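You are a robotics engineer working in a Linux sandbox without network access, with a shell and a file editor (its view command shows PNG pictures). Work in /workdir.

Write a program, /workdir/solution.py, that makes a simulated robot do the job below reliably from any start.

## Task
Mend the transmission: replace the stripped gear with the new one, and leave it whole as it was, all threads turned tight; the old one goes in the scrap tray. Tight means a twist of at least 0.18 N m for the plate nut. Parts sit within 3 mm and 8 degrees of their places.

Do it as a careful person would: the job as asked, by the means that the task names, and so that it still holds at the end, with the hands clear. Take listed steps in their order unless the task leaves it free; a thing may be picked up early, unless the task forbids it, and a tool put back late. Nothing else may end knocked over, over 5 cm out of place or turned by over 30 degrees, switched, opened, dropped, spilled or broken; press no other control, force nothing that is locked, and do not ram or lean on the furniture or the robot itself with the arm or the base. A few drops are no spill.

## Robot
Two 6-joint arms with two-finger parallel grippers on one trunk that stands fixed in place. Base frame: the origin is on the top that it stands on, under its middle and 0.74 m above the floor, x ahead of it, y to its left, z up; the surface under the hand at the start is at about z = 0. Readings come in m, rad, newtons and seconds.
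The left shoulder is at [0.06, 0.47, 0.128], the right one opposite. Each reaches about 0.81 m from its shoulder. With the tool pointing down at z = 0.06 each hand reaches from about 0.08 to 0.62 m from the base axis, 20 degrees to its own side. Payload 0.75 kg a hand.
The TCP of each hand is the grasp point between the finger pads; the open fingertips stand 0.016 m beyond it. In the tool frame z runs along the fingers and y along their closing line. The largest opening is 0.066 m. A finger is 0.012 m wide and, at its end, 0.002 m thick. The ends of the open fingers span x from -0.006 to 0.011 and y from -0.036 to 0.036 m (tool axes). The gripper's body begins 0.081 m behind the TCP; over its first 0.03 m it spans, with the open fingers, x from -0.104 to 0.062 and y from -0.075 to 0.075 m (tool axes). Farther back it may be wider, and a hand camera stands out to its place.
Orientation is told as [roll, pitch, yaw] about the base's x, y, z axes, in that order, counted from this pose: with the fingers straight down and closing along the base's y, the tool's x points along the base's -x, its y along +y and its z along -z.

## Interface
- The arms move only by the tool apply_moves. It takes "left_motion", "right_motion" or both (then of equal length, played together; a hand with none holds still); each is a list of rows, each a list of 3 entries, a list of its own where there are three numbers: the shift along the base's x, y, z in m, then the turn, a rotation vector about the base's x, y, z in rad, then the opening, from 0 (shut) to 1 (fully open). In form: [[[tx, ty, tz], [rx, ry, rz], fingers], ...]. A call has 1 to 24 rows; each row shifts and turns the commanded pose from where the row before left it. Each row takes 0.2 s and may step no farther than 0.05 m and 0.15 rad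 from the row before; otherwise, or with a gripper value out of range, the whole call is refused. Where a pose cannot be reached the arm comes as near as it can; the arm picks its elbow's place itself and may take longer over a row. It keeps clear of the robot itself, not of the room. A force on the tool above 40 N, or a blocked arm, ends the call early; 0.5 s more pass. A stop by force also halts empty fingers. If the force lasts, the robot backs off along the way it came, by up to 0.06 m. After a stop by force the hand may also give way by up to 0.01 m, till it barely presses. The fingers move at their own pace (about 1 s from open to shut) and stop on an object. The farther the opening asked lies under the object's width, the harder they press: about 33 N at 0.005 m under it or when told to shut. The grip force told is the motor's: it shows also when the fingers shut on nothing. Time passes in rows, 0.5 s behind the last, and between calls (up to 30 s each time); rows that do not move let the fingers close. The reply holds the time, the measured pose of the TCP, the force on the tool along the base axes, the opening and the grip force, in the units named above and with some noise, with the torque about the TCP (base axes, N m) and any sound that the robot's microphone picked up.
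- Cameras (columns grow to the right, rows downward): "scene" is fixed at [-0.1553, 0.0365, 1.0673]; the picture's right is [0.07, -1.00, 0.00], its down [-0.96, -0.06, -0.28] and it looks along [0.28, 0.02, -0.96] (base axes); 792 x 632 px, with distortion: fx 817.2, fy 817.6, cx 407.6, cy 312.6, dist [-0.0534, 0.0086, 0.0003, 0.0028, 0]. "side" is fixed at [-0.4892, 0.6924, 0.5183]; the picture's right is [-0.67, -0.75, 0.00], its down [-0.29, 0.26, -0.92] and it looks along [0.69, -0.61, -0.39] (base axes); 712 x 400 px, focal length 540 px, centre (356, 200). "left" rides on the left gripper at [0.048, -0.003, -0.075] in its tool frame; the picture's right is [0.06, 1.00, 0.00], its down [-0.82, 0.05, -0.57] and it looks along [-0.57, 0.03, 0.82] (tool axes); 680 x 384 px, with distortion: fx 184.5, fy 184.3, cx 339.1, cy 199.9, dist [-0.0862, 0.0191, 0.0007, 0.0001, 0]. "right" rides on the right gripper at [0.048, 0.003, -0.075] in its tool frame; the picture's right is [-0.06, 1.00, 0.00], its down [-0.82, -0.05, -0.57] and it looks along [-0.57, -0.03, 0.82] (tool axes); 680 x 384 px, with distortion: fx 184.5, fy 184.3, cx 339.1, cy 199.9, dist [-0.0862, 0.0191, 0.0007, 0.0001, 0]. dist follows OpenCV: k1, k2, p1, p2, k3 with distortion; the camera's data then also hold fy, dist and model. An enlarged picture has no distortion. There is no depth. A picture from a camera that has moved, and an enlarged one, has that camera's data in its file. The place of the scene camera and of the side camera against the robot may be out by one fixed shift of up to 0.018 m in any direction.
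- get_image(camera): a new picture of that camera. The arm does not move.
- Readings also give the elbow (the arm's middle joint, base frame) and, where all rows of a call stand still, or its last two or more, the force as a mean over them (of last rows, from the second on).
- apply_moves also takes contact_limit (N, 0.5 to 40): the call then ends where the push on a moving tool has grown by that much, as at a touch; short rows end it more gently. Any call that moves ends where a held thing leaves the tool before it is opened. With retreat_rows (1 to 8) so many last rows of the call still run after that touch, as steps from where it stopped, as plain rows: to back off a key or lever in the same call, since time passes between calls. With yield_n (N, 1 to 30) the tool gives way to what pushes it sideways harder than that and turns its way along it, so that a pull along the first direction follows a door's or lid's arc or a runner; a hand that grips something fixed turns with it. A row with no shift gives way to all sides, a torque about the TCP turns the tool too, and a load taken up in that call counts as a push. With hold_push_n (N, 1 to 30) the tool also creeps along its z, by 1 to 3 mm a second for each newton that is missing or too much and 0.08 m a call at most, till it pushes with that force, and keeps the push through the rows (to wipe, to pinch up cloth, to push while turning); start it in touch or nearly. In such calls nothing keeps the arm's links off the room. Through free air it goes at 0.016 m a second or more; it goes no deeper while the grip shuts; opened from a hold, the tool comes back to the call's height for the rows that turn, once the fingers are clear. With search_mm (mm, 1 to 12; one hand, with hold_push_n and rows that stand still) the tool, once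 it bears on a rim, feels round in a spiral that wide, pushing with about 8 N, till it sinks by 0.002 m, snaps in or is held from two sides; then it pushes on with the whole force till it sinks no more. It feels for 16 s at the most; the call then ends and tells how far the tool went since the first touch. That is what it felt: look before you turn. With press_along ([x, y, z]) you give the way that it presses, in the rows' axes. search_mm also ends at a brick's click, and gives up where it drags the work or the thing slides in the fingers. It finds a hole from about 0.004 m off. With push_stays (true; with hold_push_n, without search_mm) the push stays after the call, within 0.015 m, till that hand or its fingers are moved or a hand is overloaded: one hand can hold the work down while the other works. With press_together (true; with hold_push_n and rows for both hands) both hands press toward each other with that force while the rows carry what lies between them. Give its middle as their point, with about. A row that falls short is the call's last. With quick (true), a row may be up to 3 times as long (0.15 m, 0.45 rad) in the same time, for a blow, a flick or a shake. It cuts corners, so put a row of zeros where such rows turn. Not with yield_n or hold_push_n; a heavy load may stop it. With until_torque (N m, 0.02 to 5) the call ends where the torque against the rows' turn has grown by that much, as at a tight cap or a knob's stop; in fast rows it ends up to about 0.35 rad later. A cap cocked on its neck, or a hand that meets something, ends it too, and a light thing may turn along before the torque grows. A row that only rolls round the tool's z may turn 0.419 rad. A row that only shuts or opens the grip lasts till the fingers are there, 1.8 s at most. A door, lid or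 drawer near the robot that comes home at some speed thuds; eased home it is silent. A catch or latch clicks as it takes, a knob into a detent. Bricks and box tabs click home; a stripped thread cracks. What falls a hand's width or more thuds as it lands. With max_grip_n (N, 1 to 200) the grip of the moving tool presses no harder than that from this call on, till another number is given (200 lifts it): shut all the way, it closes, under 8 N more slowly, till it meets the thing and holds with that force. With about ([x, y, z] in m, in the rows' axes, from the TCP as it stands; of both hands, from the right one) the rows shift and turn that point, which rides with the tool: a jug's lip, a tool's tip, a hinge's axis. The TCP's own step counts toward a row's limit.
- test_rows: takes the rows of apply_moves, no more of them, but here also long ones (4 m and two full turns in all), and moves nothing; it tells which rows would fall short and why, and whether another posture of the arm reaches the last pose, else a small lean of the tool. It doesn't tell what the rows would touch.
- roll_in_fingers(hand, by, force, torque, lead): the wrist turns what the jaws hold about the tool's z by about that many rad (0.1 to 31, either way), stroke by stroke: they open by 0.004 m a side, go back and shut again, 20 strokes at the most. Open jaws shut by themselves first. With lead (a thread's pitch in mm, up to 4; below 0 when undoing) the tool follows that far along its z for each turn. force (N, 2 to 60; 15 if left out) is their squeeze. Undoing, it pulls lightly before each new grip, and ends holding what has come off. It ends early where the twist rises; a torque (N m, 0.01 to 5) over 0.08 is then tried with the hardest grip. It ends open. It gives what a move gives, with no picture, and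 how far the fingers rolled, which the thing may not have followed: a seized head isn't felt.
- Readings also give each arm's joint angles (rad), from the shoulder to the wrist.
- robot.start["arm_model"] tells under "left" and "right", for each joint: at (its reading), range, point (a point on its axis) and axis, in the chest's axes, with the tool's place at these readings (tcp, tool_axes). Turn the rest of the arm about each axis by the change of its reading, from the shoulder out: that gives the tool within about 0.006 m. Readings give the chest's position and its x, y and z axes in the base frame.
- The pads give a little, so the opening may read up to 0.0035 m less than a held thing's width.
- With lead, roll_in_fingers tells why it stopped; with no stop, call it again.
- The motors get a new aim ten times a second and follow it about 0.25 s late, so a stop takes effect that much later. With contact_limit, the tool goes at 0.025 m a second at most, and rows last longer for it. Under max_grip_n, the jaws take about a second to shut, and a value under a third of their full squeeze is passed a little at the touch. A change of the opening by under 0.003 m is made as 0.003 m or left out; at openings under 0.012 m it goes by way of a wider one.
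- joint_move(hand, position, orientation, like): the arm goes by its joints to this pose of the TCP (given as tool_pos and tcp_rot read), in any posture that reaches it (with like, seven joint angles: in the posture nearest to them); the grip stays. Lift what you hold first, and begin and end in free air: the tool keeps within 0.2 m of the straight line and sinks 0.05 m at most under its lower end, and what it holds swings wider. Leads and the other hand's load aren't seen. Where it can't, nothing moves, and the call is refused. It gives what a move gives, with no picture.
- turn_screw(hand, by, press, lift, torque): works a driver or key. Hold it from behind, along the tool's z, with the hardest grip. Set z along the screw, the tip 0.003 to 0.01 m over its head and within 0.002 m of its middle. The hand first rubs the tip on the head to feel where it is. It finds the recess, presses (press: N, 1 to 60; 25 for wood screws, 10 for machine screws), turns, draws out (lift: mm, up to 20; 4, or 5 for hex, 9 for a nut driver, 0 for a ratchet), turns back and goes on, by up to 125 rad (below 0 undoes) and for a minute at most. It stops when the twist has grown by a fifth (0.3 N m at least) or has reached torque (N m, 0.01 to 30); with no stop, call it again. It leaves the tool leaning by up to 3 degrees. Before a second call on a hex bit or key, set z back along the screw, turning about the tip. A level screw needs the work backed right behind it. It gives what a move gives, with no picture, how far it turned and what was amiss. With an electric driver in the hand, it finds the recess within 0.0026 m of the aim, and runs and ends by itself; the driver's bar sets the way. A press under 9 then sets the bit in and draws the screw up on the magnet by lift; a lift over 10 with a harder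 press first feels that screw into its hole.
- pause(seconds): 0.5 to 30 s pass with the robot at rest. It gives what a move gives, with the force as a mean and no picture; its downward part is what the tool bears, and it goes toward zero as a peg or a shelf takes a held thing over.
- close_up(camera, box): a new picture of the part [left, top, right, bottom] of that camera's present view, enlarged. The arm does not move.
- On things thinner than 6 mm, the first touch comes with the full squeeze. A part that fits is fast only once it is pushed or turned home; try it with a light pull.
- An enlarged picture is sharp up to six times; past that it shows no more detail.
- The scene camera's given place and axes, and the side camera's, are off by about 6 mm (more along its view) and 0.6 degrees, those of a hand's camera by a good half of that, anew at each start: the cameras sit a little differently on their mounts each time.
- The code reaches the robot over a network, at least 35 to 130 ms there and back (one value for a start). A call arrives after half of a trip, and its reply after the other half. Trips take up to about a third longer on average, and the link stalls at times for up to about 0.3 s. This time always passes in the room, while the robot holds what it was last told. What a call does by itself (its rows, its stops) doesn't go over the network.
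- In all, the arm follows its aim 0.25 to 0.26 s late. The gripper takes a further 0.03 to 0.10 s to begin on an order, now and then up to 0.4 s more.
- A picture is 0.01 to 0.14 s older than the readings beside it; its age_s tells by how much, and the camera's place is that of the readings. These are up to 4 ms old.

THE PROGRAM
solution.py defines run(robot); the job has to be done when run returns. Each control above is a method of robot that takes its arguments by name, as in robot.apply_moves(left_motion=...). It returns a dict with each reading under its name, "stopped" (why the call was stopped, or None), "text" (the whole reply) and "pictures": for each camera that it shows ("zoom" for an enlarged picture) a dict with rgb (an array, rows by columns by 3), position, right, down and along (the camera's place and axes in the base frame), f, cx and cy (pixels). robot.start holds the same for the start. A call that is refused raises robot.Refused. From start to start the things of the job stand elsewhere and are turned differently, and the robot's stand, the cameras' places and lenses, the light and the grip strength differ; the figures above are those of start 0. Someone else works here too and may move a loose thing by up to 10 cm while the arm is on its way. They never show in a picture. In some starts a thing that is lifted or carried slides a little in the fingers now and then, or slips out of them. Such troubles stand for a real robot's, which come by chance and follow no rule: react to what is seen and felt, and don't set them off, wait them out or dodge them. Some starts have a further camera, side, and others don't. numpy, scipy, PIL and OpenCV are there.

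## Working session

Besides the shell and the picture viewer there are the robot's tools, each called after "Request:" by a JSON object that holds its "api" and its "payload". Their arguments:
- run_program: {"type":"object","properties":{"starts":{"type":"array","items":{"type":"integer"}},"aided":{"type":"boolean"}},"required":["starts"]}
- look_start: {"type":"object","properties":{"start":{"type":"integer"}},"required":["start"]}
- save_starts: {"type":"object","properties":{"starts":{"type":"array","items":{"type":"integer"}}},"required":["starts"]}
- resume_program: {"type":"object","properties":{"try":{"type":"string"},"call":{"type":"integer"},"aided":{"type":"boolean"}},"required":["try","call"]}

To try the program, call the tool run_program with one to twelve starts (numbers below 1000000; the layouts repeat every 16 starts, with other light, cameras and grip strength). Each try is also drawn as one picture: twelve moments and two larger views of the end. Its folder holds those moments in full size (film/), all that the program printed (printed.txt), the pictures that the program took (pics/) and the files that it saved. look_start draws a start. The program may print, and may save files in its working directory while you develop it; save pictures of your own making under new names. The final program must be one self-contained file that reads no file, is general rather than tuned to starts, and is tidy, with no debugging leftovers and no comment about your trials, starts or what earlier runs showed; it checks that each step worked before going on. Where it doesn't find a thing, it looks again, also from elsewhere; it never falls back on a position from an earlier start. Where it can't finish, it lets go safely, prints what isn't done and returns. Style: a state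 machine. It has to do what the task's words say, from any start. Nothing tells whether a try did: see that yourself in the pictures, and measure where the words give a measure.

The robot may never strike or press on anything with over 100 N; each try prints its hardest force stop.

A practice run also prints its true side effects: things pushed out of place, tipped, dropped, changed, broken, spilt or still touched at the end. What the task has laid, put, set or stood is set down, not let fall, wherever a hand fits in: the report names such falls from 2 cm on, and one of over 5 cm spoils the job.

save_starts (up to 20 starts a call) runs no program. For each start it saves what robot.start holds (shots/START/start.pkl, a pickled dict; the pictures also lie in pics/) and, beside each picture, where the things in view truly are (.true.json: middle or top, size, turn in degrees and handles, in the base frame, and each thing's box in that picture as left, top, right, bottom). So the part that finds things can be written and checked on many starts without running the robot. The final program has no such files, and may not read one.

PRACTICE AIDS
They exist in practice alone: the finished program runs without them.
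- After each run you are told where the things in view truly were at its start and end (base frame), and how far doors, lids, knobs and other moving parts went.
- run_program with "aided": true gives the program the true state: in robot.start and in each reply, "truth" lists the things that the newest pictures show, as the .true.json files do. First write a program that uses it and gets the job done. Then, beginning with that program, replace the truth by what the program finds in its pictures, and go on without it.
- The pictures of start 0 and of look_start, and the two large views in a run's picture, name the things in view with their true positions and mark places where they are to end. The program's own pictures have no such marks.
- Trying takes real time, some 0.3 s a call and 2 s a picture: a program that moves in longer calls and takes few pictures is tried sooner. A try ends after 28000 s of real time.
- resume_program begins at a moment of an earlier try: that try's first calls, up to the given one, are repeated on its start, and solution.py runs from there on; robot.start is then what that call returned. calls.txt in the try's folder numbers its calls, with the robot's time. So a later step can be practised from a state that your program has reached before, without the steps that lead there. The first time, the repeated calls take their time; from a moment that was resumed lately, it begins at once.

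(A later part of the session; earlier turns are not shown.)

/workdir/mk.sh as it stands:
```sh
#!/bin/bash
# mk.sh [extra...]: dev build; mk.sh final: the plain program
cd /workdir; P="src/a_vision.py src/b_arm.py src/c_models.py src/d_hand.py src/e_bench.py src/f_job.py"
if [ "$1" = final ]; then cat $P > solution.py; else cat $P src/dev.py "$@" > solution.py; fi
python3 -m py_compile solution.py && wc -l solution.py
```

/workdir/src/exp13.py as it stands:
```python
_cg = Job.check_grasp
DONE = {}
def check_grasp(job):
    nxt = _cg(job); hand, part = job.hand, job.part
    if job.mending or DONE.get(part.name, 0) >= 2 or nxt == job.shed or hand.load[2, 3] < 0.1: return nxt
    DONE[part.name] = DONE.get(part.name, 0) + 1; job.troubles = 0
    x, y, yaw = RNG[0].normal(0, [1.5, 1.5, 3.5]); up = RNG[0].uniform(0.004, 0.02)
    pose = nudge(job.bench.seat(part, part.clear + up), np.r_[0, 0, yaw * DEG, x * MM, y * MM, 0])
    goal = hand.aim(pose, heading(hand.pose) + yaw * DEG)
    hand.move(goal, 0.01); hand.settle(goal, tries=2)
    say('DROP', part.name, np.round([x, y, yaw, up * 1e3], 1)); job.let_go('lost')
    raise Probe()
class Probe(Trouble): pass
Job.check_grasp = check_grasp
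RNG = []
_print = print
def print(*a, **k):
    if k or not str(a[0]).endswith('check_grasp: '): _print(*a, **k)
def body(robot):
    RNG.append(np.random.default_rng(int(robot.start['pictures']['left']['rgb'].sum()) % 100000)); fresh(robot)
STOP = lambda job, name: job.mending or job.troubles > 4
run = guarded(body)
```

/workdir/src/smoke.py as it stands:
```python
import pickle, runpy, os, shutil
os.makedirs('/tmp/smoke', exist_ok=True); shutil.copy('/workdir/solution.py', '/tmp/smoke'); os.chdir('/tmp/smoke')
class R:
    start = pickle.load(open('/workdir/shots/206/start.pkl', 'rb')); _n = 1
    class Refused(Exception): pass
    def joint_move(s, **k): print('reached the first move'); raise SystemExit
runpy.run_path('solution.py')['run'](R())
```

Request:
{"api": "run_program", "payload": {"starts": [100,101,102,103,104,105,106,107], "aided": true}}

```text
start 100: the program ran to its end; ended at 214 s after 253 calls; force stops 0; side effects: none; picture: runs/051_start100/film.png
truly, at the start (base frame, m): lower sleeve middle [0.14, 0.036, 0.077], turned -90.0 degrees; new gear middle [0.075, 0.309, 0.006], turned 80.0 degrees; brass pinion middle [0.14, 0.074, 0.094], turned -90.0 degrees; output gear middle [0.14, 0.036, 0.09], turned -90.0 degrees; bearing plate middle [0.14, 0.06, 0.112], turned -90.0 degrees; output pulley middle [0.14, 0.036, 0.126], turned -90.0 degrees; plate nut middle [0.14, 0.146, 0.127], turned -90.0 degrees; plate nut middle [0.14, -0.026, 0.127], turned -90.0 degrees; shaft keeper middle [0.14, 0.036, 0.144], turned -90.0 degrees; stripped gear middle [0.14, 0.074, 0.076], turned -90.0 degrees; scrap tray top [0.225, -0.22, 0.004], turned -90.0 degrees; leaflet middle [0.298, 0.283, 0.133], turned -88.0 degrees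; scrap tray middle [0.225, -0.22, 0.013], turned -90.0 degrees; pine blank middle [0.4, -0.24, 0.01], turned 91.0 degrees; driver chuck middle [0.45, 0.281, 0.028], turned to 0.0 degrees (shut 0.0, open 360.0); cordless driver middle [0.533, 0.187, 0.028], turned 90.0 degrees
truly, at the end (base frame, m): lower sleeve middle [0.14, 0.036, 0.077], turned -90.0 degrees; new gear middle [0.075, 0.309, 0.006], turned 80.0 degrees; brass pinion middle [0.14, 0.074, 0.094], turned -90.0 degrees; output gear middle [0.14, 0.036, 0.09], turned -90.0 degrees; bearing plate middle [0.14, 0.06, 0.112], turned -90.0 degrees; output pulley middle [0.14, 0.036, 0.126], turned -90.0 degrees; plate nut middle [0.114, 0.35, 0.012], turned -35.0 degrees; plate nut middle [0.14, -0.026, 0.127], turned -90.0 degrees; shaft keeper middle [0.14, 0.036, 0.144], turned -90.0 degrees; stripped gear middle [0.14, 0.074, 0.076], turned -90.0 degrees; scrap tray top [0.225, -0.22, 0.004], turned -90.0 degrees; scrap tray middle [0.225, -0.22, 0.013], turned -90.0 degrees; leaflet middle [0.298, 0.283, 0.133], turned -88.0 degrees; pine blank middle [0.4, -0.24, 0.01], turned 91.0 degrees; pine blank middle [0.4, -0.35, 0.01], turned 83.0 degrees; cordless driver middle [0.533, 0.187, 0.028], turned 90.0 degrees
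truly, parts that move: driver chuck turns from 0 (shut) to 360 (open) degrees: 0 at the start, 0 to 0 on the way, 0 at the end; wood screw turns from 0 (shut) to 3240 (open) degrees: 0 at the start, 0 to 0 on the way, 0 at the end
find: the left nut is not to be seen
find: the left nut is not to be seen
find: the left nut is not to be seen
find: the left nut is not to be seen
calls 254 real 291 s

start 101: the program ran to its end; ended at 228 s after 249 calls; force stops 0; side effects: none; picture: runs/051_start101/film.png
truly, at the start (base frame, m): lower sleeve middle [0.14, 0.036, 0.077], turned -90.0 degrees; new gear middle [0.008, 0.297, 0.006], turned -91.0 degrees; brass pinion middle [0.14, 0.074, 0.094], turned -90.0 degrees; output gear middle [0.14, 0.036, 0.09], turned -90.0 degrees; gear spacer middle [0.14, 0.036, 0.102], turned -90.0 degrees; bearing plate middle [0.14, 0.06, 0.112], turned -90.0 degrees; output pulley middle [0.14, 0.036, 0.126], turned -90.0 degrees; plate nut middle [0.14, 0.146, 0.127], turned -90.0 degrees; plate nut middle [0.14, -0.026, 0.127], turned -90.0 degrees; shaft keeper middle [0.14, 0.036, 0.144], turned -90.0 degrees; stripped gear middle [0.14, 0.074, 0.076], turned -90.0 degrees; scrap tray top [0.225, -0.22, 0.004], turned -90.0 degrees; leaflet middle [0.299, 0.317, 0.133], turned -89.0 degrees; scrap tray middle [0.225, -0.22, 0.013], turned -90.0 degrees; pine blank middle [0.4, -0.24, 0.01], turned 91.0 degrees; cordless driver middle [0.533, 0.188, 0.028], turned 90.0 degrees
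truly, at the end (base frame, m): lower sleeve middle [0.14, 0.036, 0.077], turned -90.0 degrees; new gear middle [0.008, 0.297, 0.006], turned -91.0 degrees; brass pinion middle [0.14, 0.074, 0.094], turned -90.0 degrees; output gear middle [0.14, 0.036, 0.09], turned -90.0 degrees; gear spacer middle [0.14, 0.036, 0.102], turned -90.0 degrees; bearing plate middle [0.14, 0.06, 0.112], turned -90.0 degrees; output pulley middle [0.14, 0.036, 0.126], turned -90.0 degrees; plate nut middle [0.151, 0.124, 0.128], turned -165.0 degrees; plate nut middle [0.14, -0.026, 0.127], turned -90.0 degrees; shaft keeper middle [0.14, 0.036, 0.144], turned -90.0 degrees; stripped gear middle [0.14, 0.074, 0.076], turned -90.0 degrees; scrap tray top [0.225, -0.22, 0.004], turned -90.0 degrees; scrap tray middle [0.225, -0.22, 0.013], turned -90.0 degrees; leaflet middle [0.299, 0.317, 0.133], turned -89.0 degrees; pine blank middle [0.4, -0.24, 0.01], turned 91.0 degrees; pine blank middle [0.4, -0.35, 0.01], turned 83.0 degrees
truly, parts that move: wood screw turns from 0 (shut) to 3240 (open) degrees: 0 at the start, 0 to 0 on the way, 0 at the end; driver chuck turns from 0 (shut) to 360 (open) degrees: 0 at the start, 0 to 0 on the way, 0 at the end
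find: the left nut is not to be seen
find: the left nut is not to be seen
find: the left nut is not to be seen
find: the left nut is not to be seen
calls 250 real 289 s

start 102: the program ran to its end; ended at 279 s after 295 calls; force stops 0; side effects: none; picture: runs/051_start102/film.png
truly, at the start (base frame, m): new gear middle [0.053, 0.194, 0.006], turned 144.0 degrees; brass pinion middle [0.14, 0.074, 0.094], turned -90.0 degrees; output gear middle [0.14, 0.036, 0.09], turned -90.0 degrees; bearing plate middle [0.14, 0.06, 0.112], turned -90.0 degrees; output pulley middle [0.14, 0.036, 0.126], turned -90.0 degrees; plate nut middle [0.14, 0.146, 0.127], turned -90.0 degrees; plate nut middle [0.14, -0.026, 0.127], turned -90.0 degrees; shaft keeper middle [0.14, 0.036, 0.144], turned -90.0 degrees; stripped gear middle [0.14, 0.074, 0.076], turned -90.0 degrees; scrap tray top [0.225, -0.22, 0.004], turned -90.0 degrees; leaflet middle [0.304, 0.298, 0.133], turned -90.0 degrees; scrap tray middle [0.225, -0.22, 0.013], turned -90.0 degrees; pine blank middle [0.4, -0.24, 0.01], turned 91.0 degrees; cordless driver middle [0.533, 0.188, 0.028], turned 90.0 degrees; wood screw middle [0.57, -0.09, 0.076], turned to 0.0 degrees (shut 0.0, open 3240.0); pine blank middle [0.4, -0.35, 0.01], turned 83.0 degrees
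truly, at the end (base frame, m): new gear middle [0.053, 0.194, 0.006], turned 144.0 degrees; brass pinion middle [0.14, 0.074, 0.094], turned -90.0 degrees; output gear middle [0.14, 0.036, 0.09], turned -90.0 degrees; bearing plate middle [0.14, 0.06, 0.112], turned -90.0 degrees; output pulley middle [0.14, 0.035, 0.126], turned -90.0 degrees; plate nut middle [0.178, 0.114, 0.01], turned 138.0 degrees; plate nut middle [0.14, -0.026, 0.127], turned -90.0 degrees; shaft keeper middle [0.14, 0.036, 0.144], turned -90.0 degrees; stripped gear middle [0.14, 0.074, 0.076], turned -90.0 degrees; scrap tray top [0.225, -0.22, 0.004], turned -90.0 degrees; leaflet middle [0.304, 0.298, 0.133], turned -90.0 degrees; scrap tray middle [0.225, -0.22, 0.013], turned -90.0 degrees; driver chuck middle [0.45, 0.281, 0.028], turned to 0.0 degrees (shut 0.0, open 360.0); cordless driver trigger middle [0.496, 0.187, 0.028], slid to -0.0 (shut 0.0, open 0.007); cordless driver middle [0.533, 0.188, 0.028], turned 90.0 degrees; pine blank middle [0.4, -0.35, 0.01], turned 83.0 degrees
truly, parts that move: wood screw turns from 0 (shut) to 3240 (open) degrees: 0 at the start, 0 to 0 on the way, 0 at the end; driver chuck turns from 0 (shut) to 360 (open) degrees: 0 at the start, 0 to 0 on the way, 0 at the end; cordless driver trigger slides from 0 (shut) to 7 (open) mm: -0 at the start, -0 to -0 on the way, -0 at the end
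unscrew: the left nut does not turn
pick_up: the left nut is not where it lay
pick_up: the left nut is not where it lay
pick_up: the left nut is not where it lay
pick_up: something is in the way of the hand at the left nut
calls 296 real 332 s

start 103: the program ran to its end; ended at 182 s after 173 calls; force stops 0; side effects: drive gearbox leaflet is still touched; picture: runs/051_start103/film.png
truly, at the start (base frame, m): lower sleeve middle [0.14, 0.036, 0.077], turned -90.0 degrees; new gear middle [0.113, 0.305, 0.006], turned -131.0 degrees; brass pinion middle [0.14, 0.074, 0.094], turned -90.0 degrees; output gear middle [0.14, 0.036, 0.09], turned -90.0 degrees; bearing plate middle [0.14, 0.06, 0.112], turned -90.0 degrees; output pulley middle [0.14, 0.036, 0.126], turned -90.0 degrees; plate nut middle [0.14, 0.146, 0.127], turned -90.0 degrees; plate nut middle [0.14, -0.026, 0.127], turned -90.0 degrees; shaft keeper middle [0.14, 0.036, 0.144], turned -90.0 degrees; stripped gear middle [0.14, 0.074, 0.076], turned -90.0 degrees; scrap tray top [0.225, -0.22, 0.004], turned -90.0 degrees; scrap tray middle [0.225, -0.22, 0.013], turned -90.0 degrees; leaflet middle [0.306, 0.349, 0.133], turned -90.0 degrees; pine blank middle [0.4, -0.24, 0.01], turned 91.0 degrees; cordless driver trigger middle [0.496, 0.187, 0.028], slid to -0.0 (shut 0.0, open 0.007); cordless driver middle [0.533, 0.187, 0.028], turned 90.0 degrees
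truly, at the end (base frame, m): lower sleeve middle [0.14, 0.036, 0.077], turned -90.0 degrees; new gear middle [0.113, 0.305, 0.006], turned -131.0 degrees; brass pinion middle [0.14, 0.074, 0.094], turned -90.0 degrees; output gear middle [0.14, 0.036, 0.09], turned -90.0 degrees; bearing plate middle [0.14, 0.06, 0.112], turned -90.0 degrees; output pulley middle [0.14, 0.036, 0.126], turned -90.0 degrees; plate nut middle [0.194, 0.123, 0.01], turned -142.0 degrees; plate nut middle [0.14, -0.026, 0.127], turned -90.0 degrees; shaft keeper middle [0.14, 0.036, 0.144], turned -90.0 degrees; stripped gear middle [0.14, 0.074, 0.076], turned -90.0 degrees; scrap tray top [0.225, -0.22, 0.004], turned -90.0 degrees; leaflet middle [0.325, 0.349, 0.133], turned -85.0 degrees; scrap tray middle [0.225, -0.22, 0.013], turned -90.0 degrees; cordless driver trigger middle [0.496, 0.187, 0.028], slid to -0.0 (shut 0.0, open 0.007); cordless driver middle [0.533, 0.187, 0.028], turned 90.0 degrees; pine blank middle [0.4, -0.35, 0.01], turned 83.0 degrees
truly, parts that move: cordless driver trigger slides from 0 (shut) to 7 (open) mm: -0 at the start, -0 to -0 on the way, -0 at the end; wood screw turns from 0 (shut) to 3240 (open) degrees: 0 at the start, 0 to 0 on the way, 0 at the end; wood screw turns from 0 (shut) to 3240 (open) degrees: 0 at the start, 0 to 0 on the way, 0 at the end; driver chuck turns from 0 (shut) to 360 (open) degrees: 0 at the start, 0 to 0 on the way, 0 at the end; wood screw turns from 0 (shut) to 3240 (open) degrees: 0 at the start, 0 to 0 on the way, 0 at the end
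find: the left nut is not to be seen
pick_up: the left nut is not where it lay
pick_up: the left nut is not where it lay
pick_up: the left nut is not where it lay
calls 174 real 208 s

start 104: the program ran to its end; ended at 201 s after 232 calls; force stops 0; side effects: none; picture: runs/051_start104/film.png
truly, at the start (base frame, m): lower sleeve middle [0.14, 0.036, 0.077], turned -90.0 degrees; new gear middle [0.067, 0.325, 0.006], turned 55.0 degrees; brass pinion middle [0.14, 0.074, 0.094], turned -90.0 degrees; output gear middle [0.14, 0.036, 0.09], turned -90.0 degrees; bearing plate middle [0.14, 0.06, 0.112], turned -90.0 degrees; output pulley middle [0.14, 0.036, 0.126], turned -90.0 degrees; plate nut middle [0.14, 0.146, 0.127], turned -90.0 degrees; plate nut middle [0.14, -0.026, 0.127], turned -90.0 degrees; shaft keeper middle [0.14, 0.036, 0.144], turned -90.0 degrees; stripped gear middle [0.14, 0.074, 0.076], turned -90.0 degrees; scrap tray top [0.225, -0.22, 0.004], turned -90.0 degrees; leaflet middle [0.291, 0.326, 0.133], turned -89.0 degrees; scrap tray middle [0.225, -0.22, 0.013], turned -90.0 degrees; pine blank middle [0.4, -0.24, 0.01], turned 91.0 degrees; cordless driver middle [0.533, 0.187, 0.028], turned 90.0 degrees; pine blank middle [0.4, -0.35, 0.01], turned 83.0 degrees
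truly, at the end (base frame, m): lower sleeve middle [0.14, 0.036, 0.077], turned -90.0 degrees; new gear middle [0.067, 0.325, 0.006], turned 55.0 degrees; brass pinion middle [0.14, 0.074, 0.094], turned -90.0 degrees; output gear middle [0.14, 0.036, 0.09], turned -90.0 degrees; bearing plate middle [0.14, 0.06, 0.112], turned -90.0 degrees; output pulley middle [0.14, 0.036, 0.126], turned -90.0 degrees; plate nut middle [0.017, 0.063, 0.012], turned -138.0 degrees; plate nut middle [0.14, -0.026, 0.127], turned -90.0 degrees; shaft keeper middle [0.14, 0.036, 0.144], turned -90.0 degrees; stripped gear middle [0.14, 0.074, 0.076], turned -90.0 degrees; scrap tray top [0.225, -0.22, 0.004], turned -90.0 degrees; scrap tray middle [0.225, -0.22, 0.013], turned -90.0 degrees; leaflet middle [0.291, 0.326, 0.133], turned -89.0 degrees; pine blank middle [0.4, -0.24, 0.01], turned 91.0 degrees; pine blank middle [0.4, -0.35, 0.01], turned 83.0 degrees; cordless driver middle [0.533, 0.187, 0.028], turned 90.0 degrees
truly, parts that move: driver chuck turns from 0 (shut) to 360 (open) degrees: 0 at the start, 0 to 0 on the way, 0 at the end
find: the left nut is not to be seen
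find: the left nut is not to be seen
find: the left nut is not to be seen
find: the left nut is not to be seen
calls 233 real 268 s

start 105: the program ran to its end; ended at 225 s after 241 calls; force stops 0; side effects: none; picture: runs/051_start105/film.png
truly, at the start (base frame, m): lower sleeve middle [0.14, 0.036, 0.077], turned -90.0 degrees; new gear middle [0.009, 0.259, 0.006], turned 140.0 degrees; brass pinion middle [0.14, 0.074, 0.094], turned -90.0 degrees; output gear middle [0.14, 0.036, 0.09], turned -90.0 degrees; bearing plate middle [0.14, 0.06, 0.112], turned -90.0 degrees; output pulley middle [0.14, 0.036, 0.126], turned -90.0 degrees; plate nut middle [0.14, 0.146, 0.127], turned -90.0 degrees; plate nut middle [0.14, -0.026, 0.127], turned -90.0 degrees; shaft keeper middle [0.14, 0.036, 0.144], turned -90.0 degrees; stripped gear middle [0.14, 0.074, 0.076], turned -90.0 degrees; scrap tray top [0.225, -0.22, 0.004], turned -90.0 degrees; scrap tray middle [0.225, -0.22, 0.013], turned -90.0 degrees; leaflet middle [0.293, 0.345, 0.133], turned -89.0 degrees; pine blank middle [0.4, -0.24, 0.01], turned 91.0 degrees; cordless driver trigger middle [0.496, 0.187, 0.028], slid to -0.0 (shut 0.0, open 0.007); cordless driver middle [0.533, 0.187, 0.028], turned 90.0 degrees
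truly, at the end (base frame, m): lower sleeve middle [0.14, 0.036, 0.077], turned -90.0 degrees; new gear middle [0.009, 0.259, 0.006], turned 140.0 degrees; brass pinion middle [0.14, 0.074, 0.094], turned -90.0 degrees; output gear middle [0.14, 0.036, 0.09], turned -90.0 degrees; bearing plate middle [0.14, 0.06, 0.112], turned -90.0 degrees; output pulley middle [0.14, 0.036, 0.126], turned -90.0 degrees; plate nut middle [0.086, 0.346, 0.012], turned -107.0 degrees; plate nut middle [0.14, -0.026, 0.127], turned -90.0 degrees; shaft keeper middle [0.14, 0.036, 0.144], turned -90.0 degrees; stripped gear middle [0.14, 0.074, 0.076], turned -90.0 degrees; scrap tray top [0.225, -0.22, 0.004], turned -90.0 degrees; scrap tray middle [0.225, -0.22, 0.013], turned -90.0 degrees; pine blank middle [0.4, -0.35, 0.01], turned 83.0 degrees; pine blank middle [0.4, -0.24, 0.01], turned 91.0 degrees; leaflet middle [0.293, 0.345, 0.133], turned -89.0 degrees; cordless driver trigger middle [0.496, 0.187, 0.028], slid to -0.0 (shut 0.0, open 0.007)
truly, parts that move: cordless driver trigger slides from 0 (shut) to 7 (open) mm: -0 at the start, -0 to -0 on the way, -0 at the end; driver chuck turns from 0 (shut) to 360 (open) degrees: 0 at the start, 0 to 0 on the way, 0 at the end
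find: the left nut is not to be seen
find: the left nut is not to be seen
find: the left nut is not to be seen
find: the left nut is not to be seen
calls 242 real 274 s

start 106: the program ran to its end; ended at 208 s after 234 calls; force stops 0; side effects: none; picture: runs/051_start106/film.png
truly, at the start (base frame, m): lower sleeve middle [0.14, 0.036, 0.077], turned -90.0 degrees; new gear middle [-0.006, 0.241, 0.006], turned 58.0 degrees; brass pinion middle [0.14, 0.074, 0.094], turned -90.0 degrees; output gear middle [0.14, 0.036, 0.09], turned -90.0 degrees; gear spacer middle [0.14, 0.036, 0.102], turned -90.0 degrees; bearing plate middle [0.14, 0.06, 0.112], turned -90.0 degrees; output pulley middle [0.14, 0.036, 0.126], turned -90.0 degrees; plate nut middle [0.14, 0.146, 0.127], turned -90.0 degrees; plate nut middle [0.14, -0.026, 0.127], turned -90.0 degrees; shaft keeper middle [0.14, 0.036, 0.144], turned -90.0 degrees; stripped gear middle [0.14, 0.074, 0.076], turned -90.0 degrees; scrap tray top [0.225, -0.22, 0.004], turned -90.0 degrees; leaflet middle [0.29, 0.339, 0.133], turned -86.0 degrees; driver chuck middle [0.45, 0.281, 0.028], turned to 0.0 degrees (shut 0.0, open 360.0); cordless driver trigger middle [0.496, 0.187, 0.028], slid to -0.0 (shut 0.0, open 0.007); cordless driver middle [0.533, 0.187, 0.028], turned 90.0 degrees
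truly, at the end (base frame, m): lower sleeve middle [0.14, 0.036, 0.077], turned -90.0 degrees; new gear middle [-0.006, 0.241, 0.006], turned 58.0 degrees; brass pinion middle [0.14, 0.074, 0.094], turned -90.0 degrees; output gear middle [0.14, 0.036, 0.09], turned -90.0 degrees; gear spacer middle [0.14, 0.036, 0.102], turned -90.0 degrees; bearing plate middle [0.14, 0.06, 0.112], turned -90.0 degrees; output pulley middle [0.14, 0.036, 0.126], turned -90.0 degrees; plate nut middle [0.13, 0.295, 0.012], turned 141.0 degrees; plate nut middle [0.14, -0.026, 0.127], turned -90.0 degrees; shaft keeper middle [0.14, 0.036, 0.144], turned -90.0 degrees; stripped gear middle [0.14, 0.074, 0.076], turned -90.0 degrees; scrap tray top [0.225, -0.22, 0.004], turned -90.0 degrees; scrap tray middle [0.225, -0.22, 0.013], turned -90.0 degrees; pine blank middle [0.4, -0.35, 0.01], turned 83.0 degrees; pine blank middle [0.4, -0.24, 0.01], turned 91.0 degrees; leaflet middle [0.29, 0.339, 0.133], turned -86.0 degrees
truly, parts that move: driver chuck turns from 0 (shut) to 360 (open) degrees: 0 at the start, 0 to 0 on the way, 0 at the end; cordless driver trigger slides from 0 (shut) to 7 (open) mm: -0 at the start, -0 to -0 on the way, -0 at the end
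find: the left nut is not to be seen
find: the left nut is not to be seen
find: the left nut is not to be seen
find: the left nut is not to be seen
calls 235 real 269 s

start 107: the program ran to its end; ended at 197 s after 231 calls; force stops 0; side effects: none; picture: runs/051_start107/film.png
truly, at the start (base frame, m): new gear middle [0.006, 0.294, 0.006], turned -174.0 degrees; brass pinion middle [0.14, 0.074, 0.094], turned -90.0 degrees; output gear middle [0.14, 0.036, 0.09], turned -90.0 degrees; bearing plate middle [0.14, 0.06, 0.112], turned -90.0 degrees; output pulley middle [0.14, 0.036, 0.126], turned -90.0 degrees; plate nut middle [0.14, 0.146, 0.127], turned -90.0 degrees; plate nut middle [0.14, -0.026, 0.127], turned -90.0 degrees; shaft keeper middle [0.14, 0.036, 0.144], turned -90.0 degrees; stripped gear middle [0.14, 0.074, 0.076], turned -90.0 degrees; scrap tray top [0.225, -0.22, 0.004], turned -90.0 degrees; leaflet middle [0.309, 0.335, 0.133], turned -90.0 degrees; scrap tray middle [0.225, -0.22, 0.013], turned -90.0 degrees; pine blank middle [0.4, -0.24, 0.01], turned 91.0 degrees; cordless driver trigger middle [0.496, 0.187, 0.028], slid to -0.0 (shut 0.0, open 0.007); driver chuck middle [0.45, 0.281, 0.028], turned to 0.0 degrees (shut 0.0, open 360.0); cordless driver middle [0.533, 0.188, 0.028], turned 90.0 degrees
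truly, at the end (base frame, m): new gear middle [0.006, 0.294, 0.006], turned -174.0 degrees; brass pinion middle [0.14, 0.074, 0.094], turned -90.0 degrees; output gear middle [0.14, 0.036, 0.09], turned -90.0 degrees; bearing plate middle [0.14, 0.06, 0.112], turned -90.0 degrees; output pulley middle [0.14, 0.036, 0.126], turned -90.0 degrees; plate nut middle [0.05, 0.202, 0.012], turned 162.0 degrees; plate nut middle [0.14, -0.026, 0.127], turned -90.0 degrees; shaft keeper middle [0.14, 0.036, 0.144], turned -90.0 degrees; stripped gear middle [0.14, 0.074, 0.076], turned -90.0 degrees; scrap tray top [0.225, -0.22, 0.004], turned -90.0 degrees; scrap tray middle [0.225, -0.22, 0.013], turned -90.0 degrees; pine blank middle [0.4, -0.35, 0.01], turned 83.0 degrees; pine blank middle [0.4, -0.24, 0.01], turned 91.0 degrees; leaflet middle [0.309, 0.335, 0.133], turned -90.0 degrees; cordless driver trigger middle [0.496, 0.187, 0.028], slid to -0.0 (shut 0.0, open 0.007); cordless driver middle [0.533, 0.188, 0.028], turned 90.0 degrees
truly, parts that move: cordless driver trigger slides from 0 (shut) to 7 (open) mm: -0 at the start, -0 to -0 on the way, -0 at the end; driver chuck turns from 0 (shut) to 360 (open) degrees: 0 at the start, 0 to 0 on the way, 0 at the end
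find: the left nut is not to be seen
find: the left nut is not to be seen
find: the left nut is not to be seen
find: the left nut is not to be seen
calls 232 real 262 s
```

```bash
cd /workdir && sed -i 's/if job.mending or DONE.get/if job.mending or part.swing or part.name == "keeper" or DONE.get/' src/exp13.py && sed -i 's/job.troubles > 4/job.troubles > 3/' src/exp13.py && ./mk.sh src/exp13.py && python3 src/smoke.py; grep -h "DROP\|pose_on_rig" runs/051_start10*/log.txt | cut -c1-170 | awk '/DROP/{n=0} {if(n++<2)print}' | head -24
```

```text
1891 solution.py
reached the first move
calls 1 real 0 s
DROP left nut [-0.8 -1.   0.3  9.6]
97     pose_on_rig left nut True share 0.75 n 45 strain 0.5 fits 4 0.6s proud 5.5 [-0.1  0.  78.9] [-0.1 -0.   5.5]
DROP left nut [-2.5 -1.4  1.7  9.8]
117     pose_on_rig left nut False share 0.08 n 5 strain 0.2 fits 21 2.0s proud None [ -0.1  -0.1 103. ] [-0.  -0.1  1. ]
DROP left nut [ 1.5  0.1  1.3 17.2]
95     pose_on_rig left nut True share 0.78 n 46 strain 0.5 fits 2 1.1s proud 5.4 [ 0.1  0.  89.4] [-0.2 -0.   5.4]
DROP left nut [-3.  -1.6  4.3 11.7]
113     pose_on_rig left nut False share 0.49 n 82 strain 7.2 fits 21 2.0s proud None [ 14.2 -22.9  87.3] [3.2 0.3 5.2]
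DROP left nut [-0.8  1.7 -4.8 17.2]
96     pose_on_rig left nut True share 0.92 n 55 strain 5.1 fits 1 0.7s proud 5.5 [-0.  -0.  78.9] [-0.2  0.1  5.5]
DROP left nut [-2.7 -0.7 -5.6 14.7]
132     pose_on_rig left nut False share 0.14 n 8 strain 1.0 fits 21 2.0s proud None [-0.3  0.2 86.2] [-0.2  0.1 11. ]
DROP left nut [ 0.5 -2.1 -2.9 10.3]
99     pose_on_rig left nut False share 0.08 n 5 strain 1.1 fits 21 1.7s proud None [ -0.2  -0.1 100.4] [-0.1 -0.1  1.5]
DROP left nut [-1.3  3.4 -2.9 10.9]
96     pose_on_rig left nut False share 0.14 n 8 strain 1.7 fits 21 2.4s proud None [-0.3 -0.  86.2] [-0.3 -0.  12.2]
DROP left nut [-1.   1.3  5.6 16.4]
105     pose_on_rig left nut False share 0.10 n 6 strain 0.2 fits 21 2.1s proud None [-0.1 -0.1 96.4] [-0.  -0.1 12.8]
DROP left nut [1.9 2.1 0.4 7.7]
98     pose_on_rig left nut False share 0.13 n 8 strain 0.7 fits 21 1.7s proud None [ 0.  -0.2 83.9] [ 0.  -0.1  5.7]
DROP left nut [ 3.8 -0.1 -1.7  8.6]
95     pose_on_rig left nut False share 0.18 n 11 strain 0.4 fits 21 2.0s proud None [ 0.   0.1 75.8] [-0.  -0.1 13.4]
```

Request:
{"api": "run_program", "payload": {"starts": [100,101,102,103,104,105], "aided": true}}

```text
start 100: the program ran to its end; ended at 682 s after 633 calls; force stops 0; side effects: none; picture: runs/052_start100/film.png
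truly, at the start (base frame, m): lower sleeve middle [0.14, 0.036, 0.077], turned -90.0 degrees; new gear middle [0.075, 0.309, 0.006], turned 80.0 degrees; brass pinion middle [0.14, 0.074, 0.094], turned -90.0 degrees; output gear middle [0.14, 0.036, 0.09], turned -90.0 degrees; bearing plate middle [0.14, 0.06, 0.112], turned -90.0 degrees; output pulley middle [0.14, 0.036, 0.126], turned -90.0 degrees; plate nut middle [0.14, 0.146, 0.127], turned -90.0 degrees; plate nut middle [0.14, -0.026, 0.127], turned -90.0 degrees; shaft keeper middle [0.14, 0.036, 0.144], turned -90.0 degrees; stripped gear middle [0.14, 0.074, 0.076], turned -90.0 degrees; scrap tray top [0.225, -0.22, 0.004], turned -90.0 degrees; leaflet middle [0.298, 0.283, 0.133], turned -88.0 degrees; scrap tray middle [0.225, -0.22, 0.013], turned -90.0 degrees; pine blank middle [0.4, -0.24, 0.01], turned 91.0 degrees; driver chuck middle [0.45, 0.281, 0.028], turned to 0.0 degrees (shut 0.0, open 360.0); cordless driver middle [0.533, 0.187, 0.028], turned 90.0 degrees
truly, at the end (base frame, m): lower sleeve middle [0.14, 0.036, 0.077], turned -90.0 degrees; new gear middle [0.075, 0.309, 0.006], turned 80.0 degrees; brass pinion middle [0.191, 0.184, 0.015], turned -70.0 degrees; output gear middle [-0.021, -0.26, 0.006], turned 108.0 degrees; gear spacer middle [0.194, -0.319, 0.005], turned -119.0 degrees; bearing plate middle [0.053, -0.219, 0.005], turned -92.0 degrees; output pulley middle [-0.023, -0.191, 0.009], turned -92.0 degrees; plate nut middle [-0.023, 0.27, 0.01], turned 179.0 degrees; plate nut middle [0.114, -0.269, 0.01], turned 74.0 degrees; shaft keeper middle [0.115, -0.178, 0.008], turned -2.0 degrees; stripped gear middle [0.14, 0.074, 0.076], turned -90.0 degrees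; scrap tray top [0.225, -0.22, 0.004], turned -90.0 degrees; scrap tray middle [0.225, -0.22, 0.013], turned -90.0 degrees; leaflet middle [0.301, 0.284, 0.133], turned -88.0 degrees; pine blank middle [0.4, -0.35, 0.01], turned 83.0 degrees; pine blank middle [0.4, -0.24, 0.01], turned 91.0 degrees
truly, parts that move: driver chuck turns from 0 (shut) to 360 (open) degrees: 0 at the start, 0 to 0 on the way, 0 at the end; wood screw turns from 0 (shut) to 3240 (open) degrees: 0 at the start, 0 to 0 on the way, 0 at the end; cordless driver trigger slides from 0 (shut) to 7 (open) mm: -0 at the start, -0 to -0 on the way, -0 at the end
find: the pinion is not to be seen
find: the pinion is not to be seen
find: the pinion is not to be seen
calls 634 real 656 s

start 101: the program ran to its end; ended at 639 s after 506 calls; force stops 0; side effects: gearbox output is still touched; picture: runs/052_start101/film.png
truly, at the start (base frame, m): lower sleeve middle [0.14, 0.036, 0.077], turned -90.0 degrees; new gear middle [0.008, 0.297, 0.006], turned -91.0 degrees; brass pinion middle [0.14, 0.074, 0.094], turned -90.0 degrees; output gear middle [0.14, 0.036, 0.09], turned -90.0 degrees; gear spacer middle [0.14, 0.036, 0.102], turned -90.0 degrees; bearing plate middle [0.14, 0.06, 0.112], turned -90.0 degrees; output pulley middle [0.14, 0.036, 0.126], turned -90.0 degrees; plate nut middle [0.14, 0.146, 0.127], turned -90.0 degrees; plate nut middle [0.14, -0.026, 0.127], turned -90.0 degrees; shaft keeper middle [0.14, 0.036, 0.144], turned -90.0 degrees; stripped gear middle [0.14, 0.074, 0.076], turned -90.0 degrees; scrap tray top [0.225, -0.22, 0.004], turned -90.0 degrees; leaflet middle [0.299, 0.317, 0.133], turned -89.0 degrees; scrap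 tray middle [0.225, -0.22, 0.013], turned -90.0 degrees; pine blank middle [0.4, -0.24, 0.01], turned 91.0 degrees; cordless driver middle [0.533, 0.188, 0.028], turned 90.0 degrees
truly, at the end (base frame, m): lower sleeve middle [0.14, 0.036, 0.077], turned -90.0 degrees; new gear middle [0.008, 0.297, 0.006], turned -91.0 degrees; output gear middle [-0.029, -0.146, 0.014], turned 73.0 degrees; gear spacer middle [0.172, -0.331, 0.005], turned -94.0 degrees; bearing plate middle [0.03, -0.232, 0.005], turned -93.0 degrees; output pulley middle [-0.045, -0.265, 0.009], turned -132.0 degrees; plate nut middle [-0.025, 0.213, 0.01], turned -179.0 degrees; plate nut middle [-0.045, -0.206, 0.01], turned 36.0 degrees; shaft keeper middle [0.113, -0.3, 0.008], turned -93.0 degrees; stripped gear middle [0.14, 0.074, 0.076], turned -90.0 degrees; scrap tray top [0.225, -0.22, 0.004], turned -90.0 degrees; leaflet middle [0.299, 0.317, 0.133], turned -89.0 degrees; scrap tray middle [0.225, -0.22, 0.013], turned -90.0 degrees; pine blank middle [0.4, -0.24, 0.01], turned 91.0 degrees
truly, parts that move: wood screw turns from 0 (shut) to 3240 (open) degrees: 0 at the start, 0 to 0 on the way, 0 at the end; driver chuck turns from 0 (shut) to 360 (open) degrees: 0 at the start, 0 to 0 on the way, 0 at the end; cordless driver trigger slides from 0 (shut) to 7 (open) mm: -0 at the start, -0 to -0 on the way, -0 at the end
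park: the place for the output gear is not free
park: the place for the output gear is not free
park: the place for the output gear is not free
calls 507 real 557 s

start 102: the program ran to its end; ended at 739 s after 588 calls; force stops 0; side effects: none; picture: runs/052_start102/film.png
truly, at the start (base frame, m): new gear middle [0.053, 0.194, 0.006], turned 144.0 degrees; brass pinion middle [0.14, 0.074, 0.094], turned -90.0 degrees; output gear middle [0.14, 0.036, 0.09], turned -90.0 degrees; bearing plate middle [0.14, 0.06, 0.112], turned -90.0 degrees; output pulley middle [0.14, 0.036, 0.126], turned -90.0 degrees; plate nut middle [0.14, 0.146, 0.127], turned -90.0 degrees; plate nut middle [0.14, -0.026, 0.127], turned -90.0 degrees; shaft keeper middle [0.14, 0.036, 0.144], turned -90.0 degrees; stripped gear middle [0.14, 0.074, 0.076], turned -90.0 degrees; scrap tray top [0.225, -0.22, 0.004], turned -90.0 degrees; leaflet middle [0.304, 0.298, 0.133], turned -90.0 degrees; scrap tray middle [0.225, -0.22, 0.013], turned -90.0 degrees; pine blank middle [0.4, -0.24, 0.01], turned 91.0 degrees; cordless driver middle [0.533, 0.188, 0.028], turned 90.0 degrees; wood screw middle [0.57, -0.09, 0.076], turned to 0.0 degrees (shut 0.0, open 3240.0); pine blank middle [0.4, -0.35, 0.01], turned 83.0 degrees
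truly, at the end (base frame, m): lower sleeve middle [0.14, 0.036, 0.077], turned -89.0 degrees; new gear middle [0.053, 0.194, 0.006], turned 144.0 degrees; brass pinion middle [0.139, 0.3, 0.012], turned -89.0 degrees; output gear middle [-0.014, -0.253, 0.006], turned 169.0 degrees; gear spacer middle [0.192, -0.316, 0.005], turned -89.0 degrees; bearing plate middle [0.064, -0.218, 0.005], turned -91.0 degrees; output pulley middle [-0.015, -0.184, 0.009], turned -90.0 degrees; plate nut middle [-0.006, 0.24, 0.01], turned 175.0 degrees; plate nut middle [0.124, -0.174, 0.01], turned 140.0 degrees; shaft keeper middle [0.123, -0.255, 0.008], turned -1.0 degrees; stripped gear middle [0.226, -0.218, 0.01], turned 109.0 degrees; scrap tray top [0.226, -0.219, 0.004], turned -90.0 degrees; leaflet middle [0.304, 0.298, 0.133], turned -90.0 degrees; scrap tray middle [0.226, -0.219, 0.013], turned -90.0 degrees; pine blank middle [0.4, -0.24, 0.01], turned 91.0 degrees; pine blank middle [0.4, -0.35, 0.01], turned 83.0 degrees
truly, parts that move: wood screw turns from 0 (shut) to 3240 (open) degrees: 0 at the start, 0 to 0 on the way, 0 at the end; cordless driver trigger slides from 0 (shut) to 7 (open) mm: -0 at the start, -0 to -0 on the way, -0 at the end
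calls 589 real 644 s

start 103: the program ran to its end; ended at 746 s after 650 calls; force stops 0; side effects: none; picture: runs/052_start103/film.png
truly, at the start (base frame, m): lower sleeve middle [0.14, 0.036, 0.077], turned -90.0 degrees; new gear middle [0.113, 0.305, 0.006], turned -131.0 degrees; brass pinion middle [0.14, 0.074, 0.094], turned -90.0 degrees; output gear middle [0.14, 0.036, 0.09], turned -90.0 degrees; bearing plate middle [0.14, 0.06, 0.112], turned -90.0 degrees; output pulley middle [0.14, 0.036, 0.126], turned -90.0 degrees; plate nut middle [0.14, 0.146, 0.127], turned -90.0 degrees; plate nut middle [0.14, -0.026, 0.127], turned -90.0 degrees; shaft keeper middle [0.14, 0.036, 0.144], turned -90.0 degrees; stripped gear middle [0.14, 0.074, 0.076], turned -90.0 degrees; scrap tray top [0.225, -0.22, 0.004], turned -90.0 degrees; scrap tray middle [0.225, -0.22, 0.013], turned -90.0 degrees; leaflet middle [0.306, 0.349, 0.133], turned -90.0 degrees; pine blank middle [0.4, -0.24, 0.01], turned 91.0 degrees; cordless driver trigger middle [0.496, 0.187, 0.028], slid to -0.0 (shut 0.0, open 0.007); cordless driver middle [0.533, 0.187, 0.028], turned 90.0 degrees
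truly, at the end (base frame, m): lower sleeve middle [0.14, 0.035, 0.077], turned -90.0 degrees; new gear middle [0.113, 0.305, 0.006], turned -131.0 degrees; brass pinion middle [0.012, 0.237, 0.012], turned -91.0 degrees; output gear middle [0.119, -0.188, 0.006], turned -1.0 degrees; gear spacer middle [0.183, -0.322, 0.005], turned -86.0 degrees; bearing plate middle [0.044, -0.218, 0.005], turned -91.0 degrees; output pulley middle [-0.035, -0.257, 0.009], turned -131.0 degrees; plate nut middle [-0.027, 0.281, 0.01], turned 175.0 degrees; plate nut middle [-0.035, -0.196, 0.01], turned 39.0 degrees; shaft keeper middle [0.114, -0.268, 0.008], turned -91.0 degrees; stripped gear middle [0.224, -0.21, 0.01], turned 86.0 degrees; scrap tray top [0.227, -0.218, 0.004], turned -90.0 degrees; leaflet middle [0.306, 0.349, 0.133], turned -90.0 degrees; scrap tray middle [0.227, -0.218, 0.013], turned -90.0 degrees; pine blank middle [0.4, -0.35, 0.01], turned 83.0 degrees; pine blank middle [0.4, -0.24, 0.01], turned 91.0 degrees
truly, parts that move: cordless driver trigger slides from 0 (shut) to 7 (open) mm: -0 at the start, -0 to -0 on the way, -0 at the end; wood screw turns from 0 (shut) to 3240 (open) degrees: 0 at the start, 0 to 0 on the way, 0 at the end; wood screw turns from 0 (shut) to 3240 (open) degrees: 0 at the start, 0 to 0 on the way, 0 at the end; driver chuck turns from 0 (shut) to 360 (open) degrees: 0 at the start, 0 to 0 on the way, 0 at the end; wood screw turns from 0 (shut) to 3240 (open) degrees: 0 at the start, 0 to 0 on the way, 0 at the end
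calls 651 real 664 s

start 104: the program ran to its end; ended at 740 s after 632 calls; force stops 0; side effects: gearbox worn was dropped, not set down; picture: runs/052_start104/film.png
truly, at the start (base frame, m): lower sleeve middle [0.14, 0.036, 0.077], turned -90.0 degrees; new gear middle [0.067, 0.325, 0.006], turned 55.0 degrees; brass pinion middle [0.14, 0.074, 0.094], turned -90.0 degrees; output gear middle [0.14, 0.036, 0.09], turned -90.0 degrees; bearing plate middle [0.14, 0.06, 0.112], turned -90.0 degrees; output pulley middle [0.14, 0.036, 0.126], turned -90.0 degrees; plate nut middle [0.14, 0.146, 0.127], turned -90.0 degrees; plate nut middle [0.14, -0.026, 0.127], turned -90.0 degrees; shaft keeper middle [0.14, 0.036, 0.144], turned -90.0 degrees; stripped gear middle [0.14, 0.074, 0.076], turned -90.0 degrees; scrap tray top [0.225, -0.22, 0.004], turned -90.0 degrees; leaflet middle [0.291, 0.326, 0.133], turned -89.0 degrees; scrap tray middle [0.225, -0.22, 0.013], turned -90.0 degrees; pine blank middle [0.4, -0.24, 0.01], turned 91.0 degrees; cordless driver middle [0.533, 0.187, 0.028], turned 90.0 degrees; pine blank middle [0.4, -0.35, 0.01], turned 83.0 degrees
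truly, at the end (base frame, m): lower sleeve middle [0.14, 0.036, 0.077], turned -90.0 degrees; new gear middle [0.067, 0.325, 0.006], turned 55.0 degrees; brass pinion middle [0.146, 0.29, 0.012], turned -92.0 degrees; output gear middle [0.121, -0.22, 0.006], turned -2.0 degrees; gear spacer middle [0.173, -0.321, 0.005], turned -95.0 degrees; bearing plate middle [0.037, -0.217, 0.005], turned -93.0 degrees; output pulley middle [-0.043, -0.252, 0.009], turned -133.0 degrees; plate nut middle [-0.004, 0.222, 0.01], turned 175.0 degrees; plate nut middle [-0.042, -0.193, 0.01], turned 24.0 degrees; shaft keeper middle [0.114, -0.289, 0.008], turned -92.0 degrees; stripped gear middle [0.003, 0.151, 0.006], turned 97.0 degrees; scrap tray top [0.225, -0.22, 0.004], turned -90.0 degrees; scrap tray middle [0.225, -0.22, 0.013], turned -90.0 degrees; leaflet middle [0.291, 0.326, 0.133], turned -89.0 degrees; pine blank middle [0.4, -0.24, 0.01], turned 91.0 degrees; pine blank middle [0.4, -0.35, 0.01], turned 83.0 degrees
truly, parts that move: driver chuck turns from 0 (shut) to 360 (open) degrees: 0 at the start, 0 to 0 on the way, 0 at the end; cordless driver trigger slides from 0 (shut) to 7 (open) mm: -0 at the start, -0 to -0 on the way, -0 at the end
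lift_off: the right arm was stopped: stopped in row 1 (right hand): the held thing left the tool; the commanded pose is now the measured one
lift_off: the left arm was stopped: stopped in row 3 (left hand): the held thing left the tool; the commanded pose is now the measured one
pick_up: the right arm cannot reach [0.004 0.104 0.19 ]
pick_up: the right arm cannot reach [0.069 0.108 0.19 ]
pick_up: the right arm cannot reach [0.025 0.11  0.19 ]
calls 633 real 645 s

start 105: the program ran to its end; ended at 840 s after 678 calls; force stops 0; side effects: gearbox worn was dropped, not set down; picture: runs/052_start105/film.png
truly, at the start (base frame, m): lower sleeve middle [0.14, 0.036, 0.077], turned -90.0 degrees; new gear middle [0.009, 0.259, 0.006], turned 140.0 degrees; brass pinion middle [0.14, 0.074, 0.094], turned -90.0 degrees; output gear middle [0.14, 0.036, 0.09], turned -90.0 degrees; bearing plate middle [0.14, 0.06, 0.112], turned -90.0 degrees; output pulley middle [0.14, 0.036, 0.126], turned -90.0 degrees; plate nut middle [0.14, 0.146, 0.127], turned -90.0 degrees; plate nut middle [0.14, -0.026, 0.127], turned -90.0 degrees; shaft keeper middle [0.14, 0.036, 0.144], turned -90.0 degrees; stripped gear middle [0.14, 0.074, 0.076], turned -90.0 degrees; scrap tray top [0.225, -0.22, 0.004], turned -90.0 degrees; scrap tray middle [0.225, -0.22, 0.013], turned -90.0 degrees; leaflet middle [0.293, 0.345, 0.133], turned -89.0 degrees; pine blank middle [0.4, -0.24, 0.01], turned 91.0 degrees; cordless driver trigger middle [0.496, 0.187, 0.028], slid to -0.0 (shut 0.0, open 0.007); cordless driver middle [0.533, 0.187, 0.028], turned 90.0 degrees
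truly, at the end (base frame, m): lower sleeve middle [0.14, 0.036, 0.077], turned -90.0 degrees; new gear middle [0.009, 0.259, 0.006], turned 140.0 degrees; brass pinion middle [0.126, 0.289, 0.012], turned -90.0 degrees; output gear middle [0.118, -0.222, 0.006], turned 10.0 degrees; gear spacer middle [0.177, -0.324, 0.005], turned -93.0 degrees; bearing plate middle [0.037, -0.23, 0.005], turned -90.0 degrees; output pulley middle [-0.04, -0.261, 0.009], turned -157.0 degrees; plate nut middle [-0.018, 0.189, 0.01], turned 174.0 degrees; plate nut middle [-0.041, -0.2, 0.01], turned 40.0 degrees; shaft keeper middle [0.109, -0.293, 0.008], turned -90.0 degrees; stripped gear middle [0.06, 0.075, 0.006], turned -90.0 degrees; scrap tray top [0.225, -0.22, 0.004], turned -90.0 degrees; leaflet middle [0.293, 0.345, 0.133], turned -89.0 degrees; scrap tray middle [0.225, -0.22, 0.013], turned -90.0 degrees; cordless driver trigger middle [0.496, 0.187, 0.028], slid to -0.0 (shut 0.0, open 0.007); cordless driver middle [0.533, 0.187, 0.028], turned 90.0 degrees
truly, parts that move: cordless driver trigger slides from 0 (shut) to 7 (open) mm: -0 at the start, -0 to -0 on the way, -0 at the end; driver chuck turns from 0 (shut) to 360 (open) degrees: 0 at the start, 0 to 0 on the way, 0 at the end
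pick_up: something is in the way of the hand at the old gear
pick_up: something is in the way of the hand at the old gear
pick_up: the old gear lies too near the robot
calls 679 real 719 s
```

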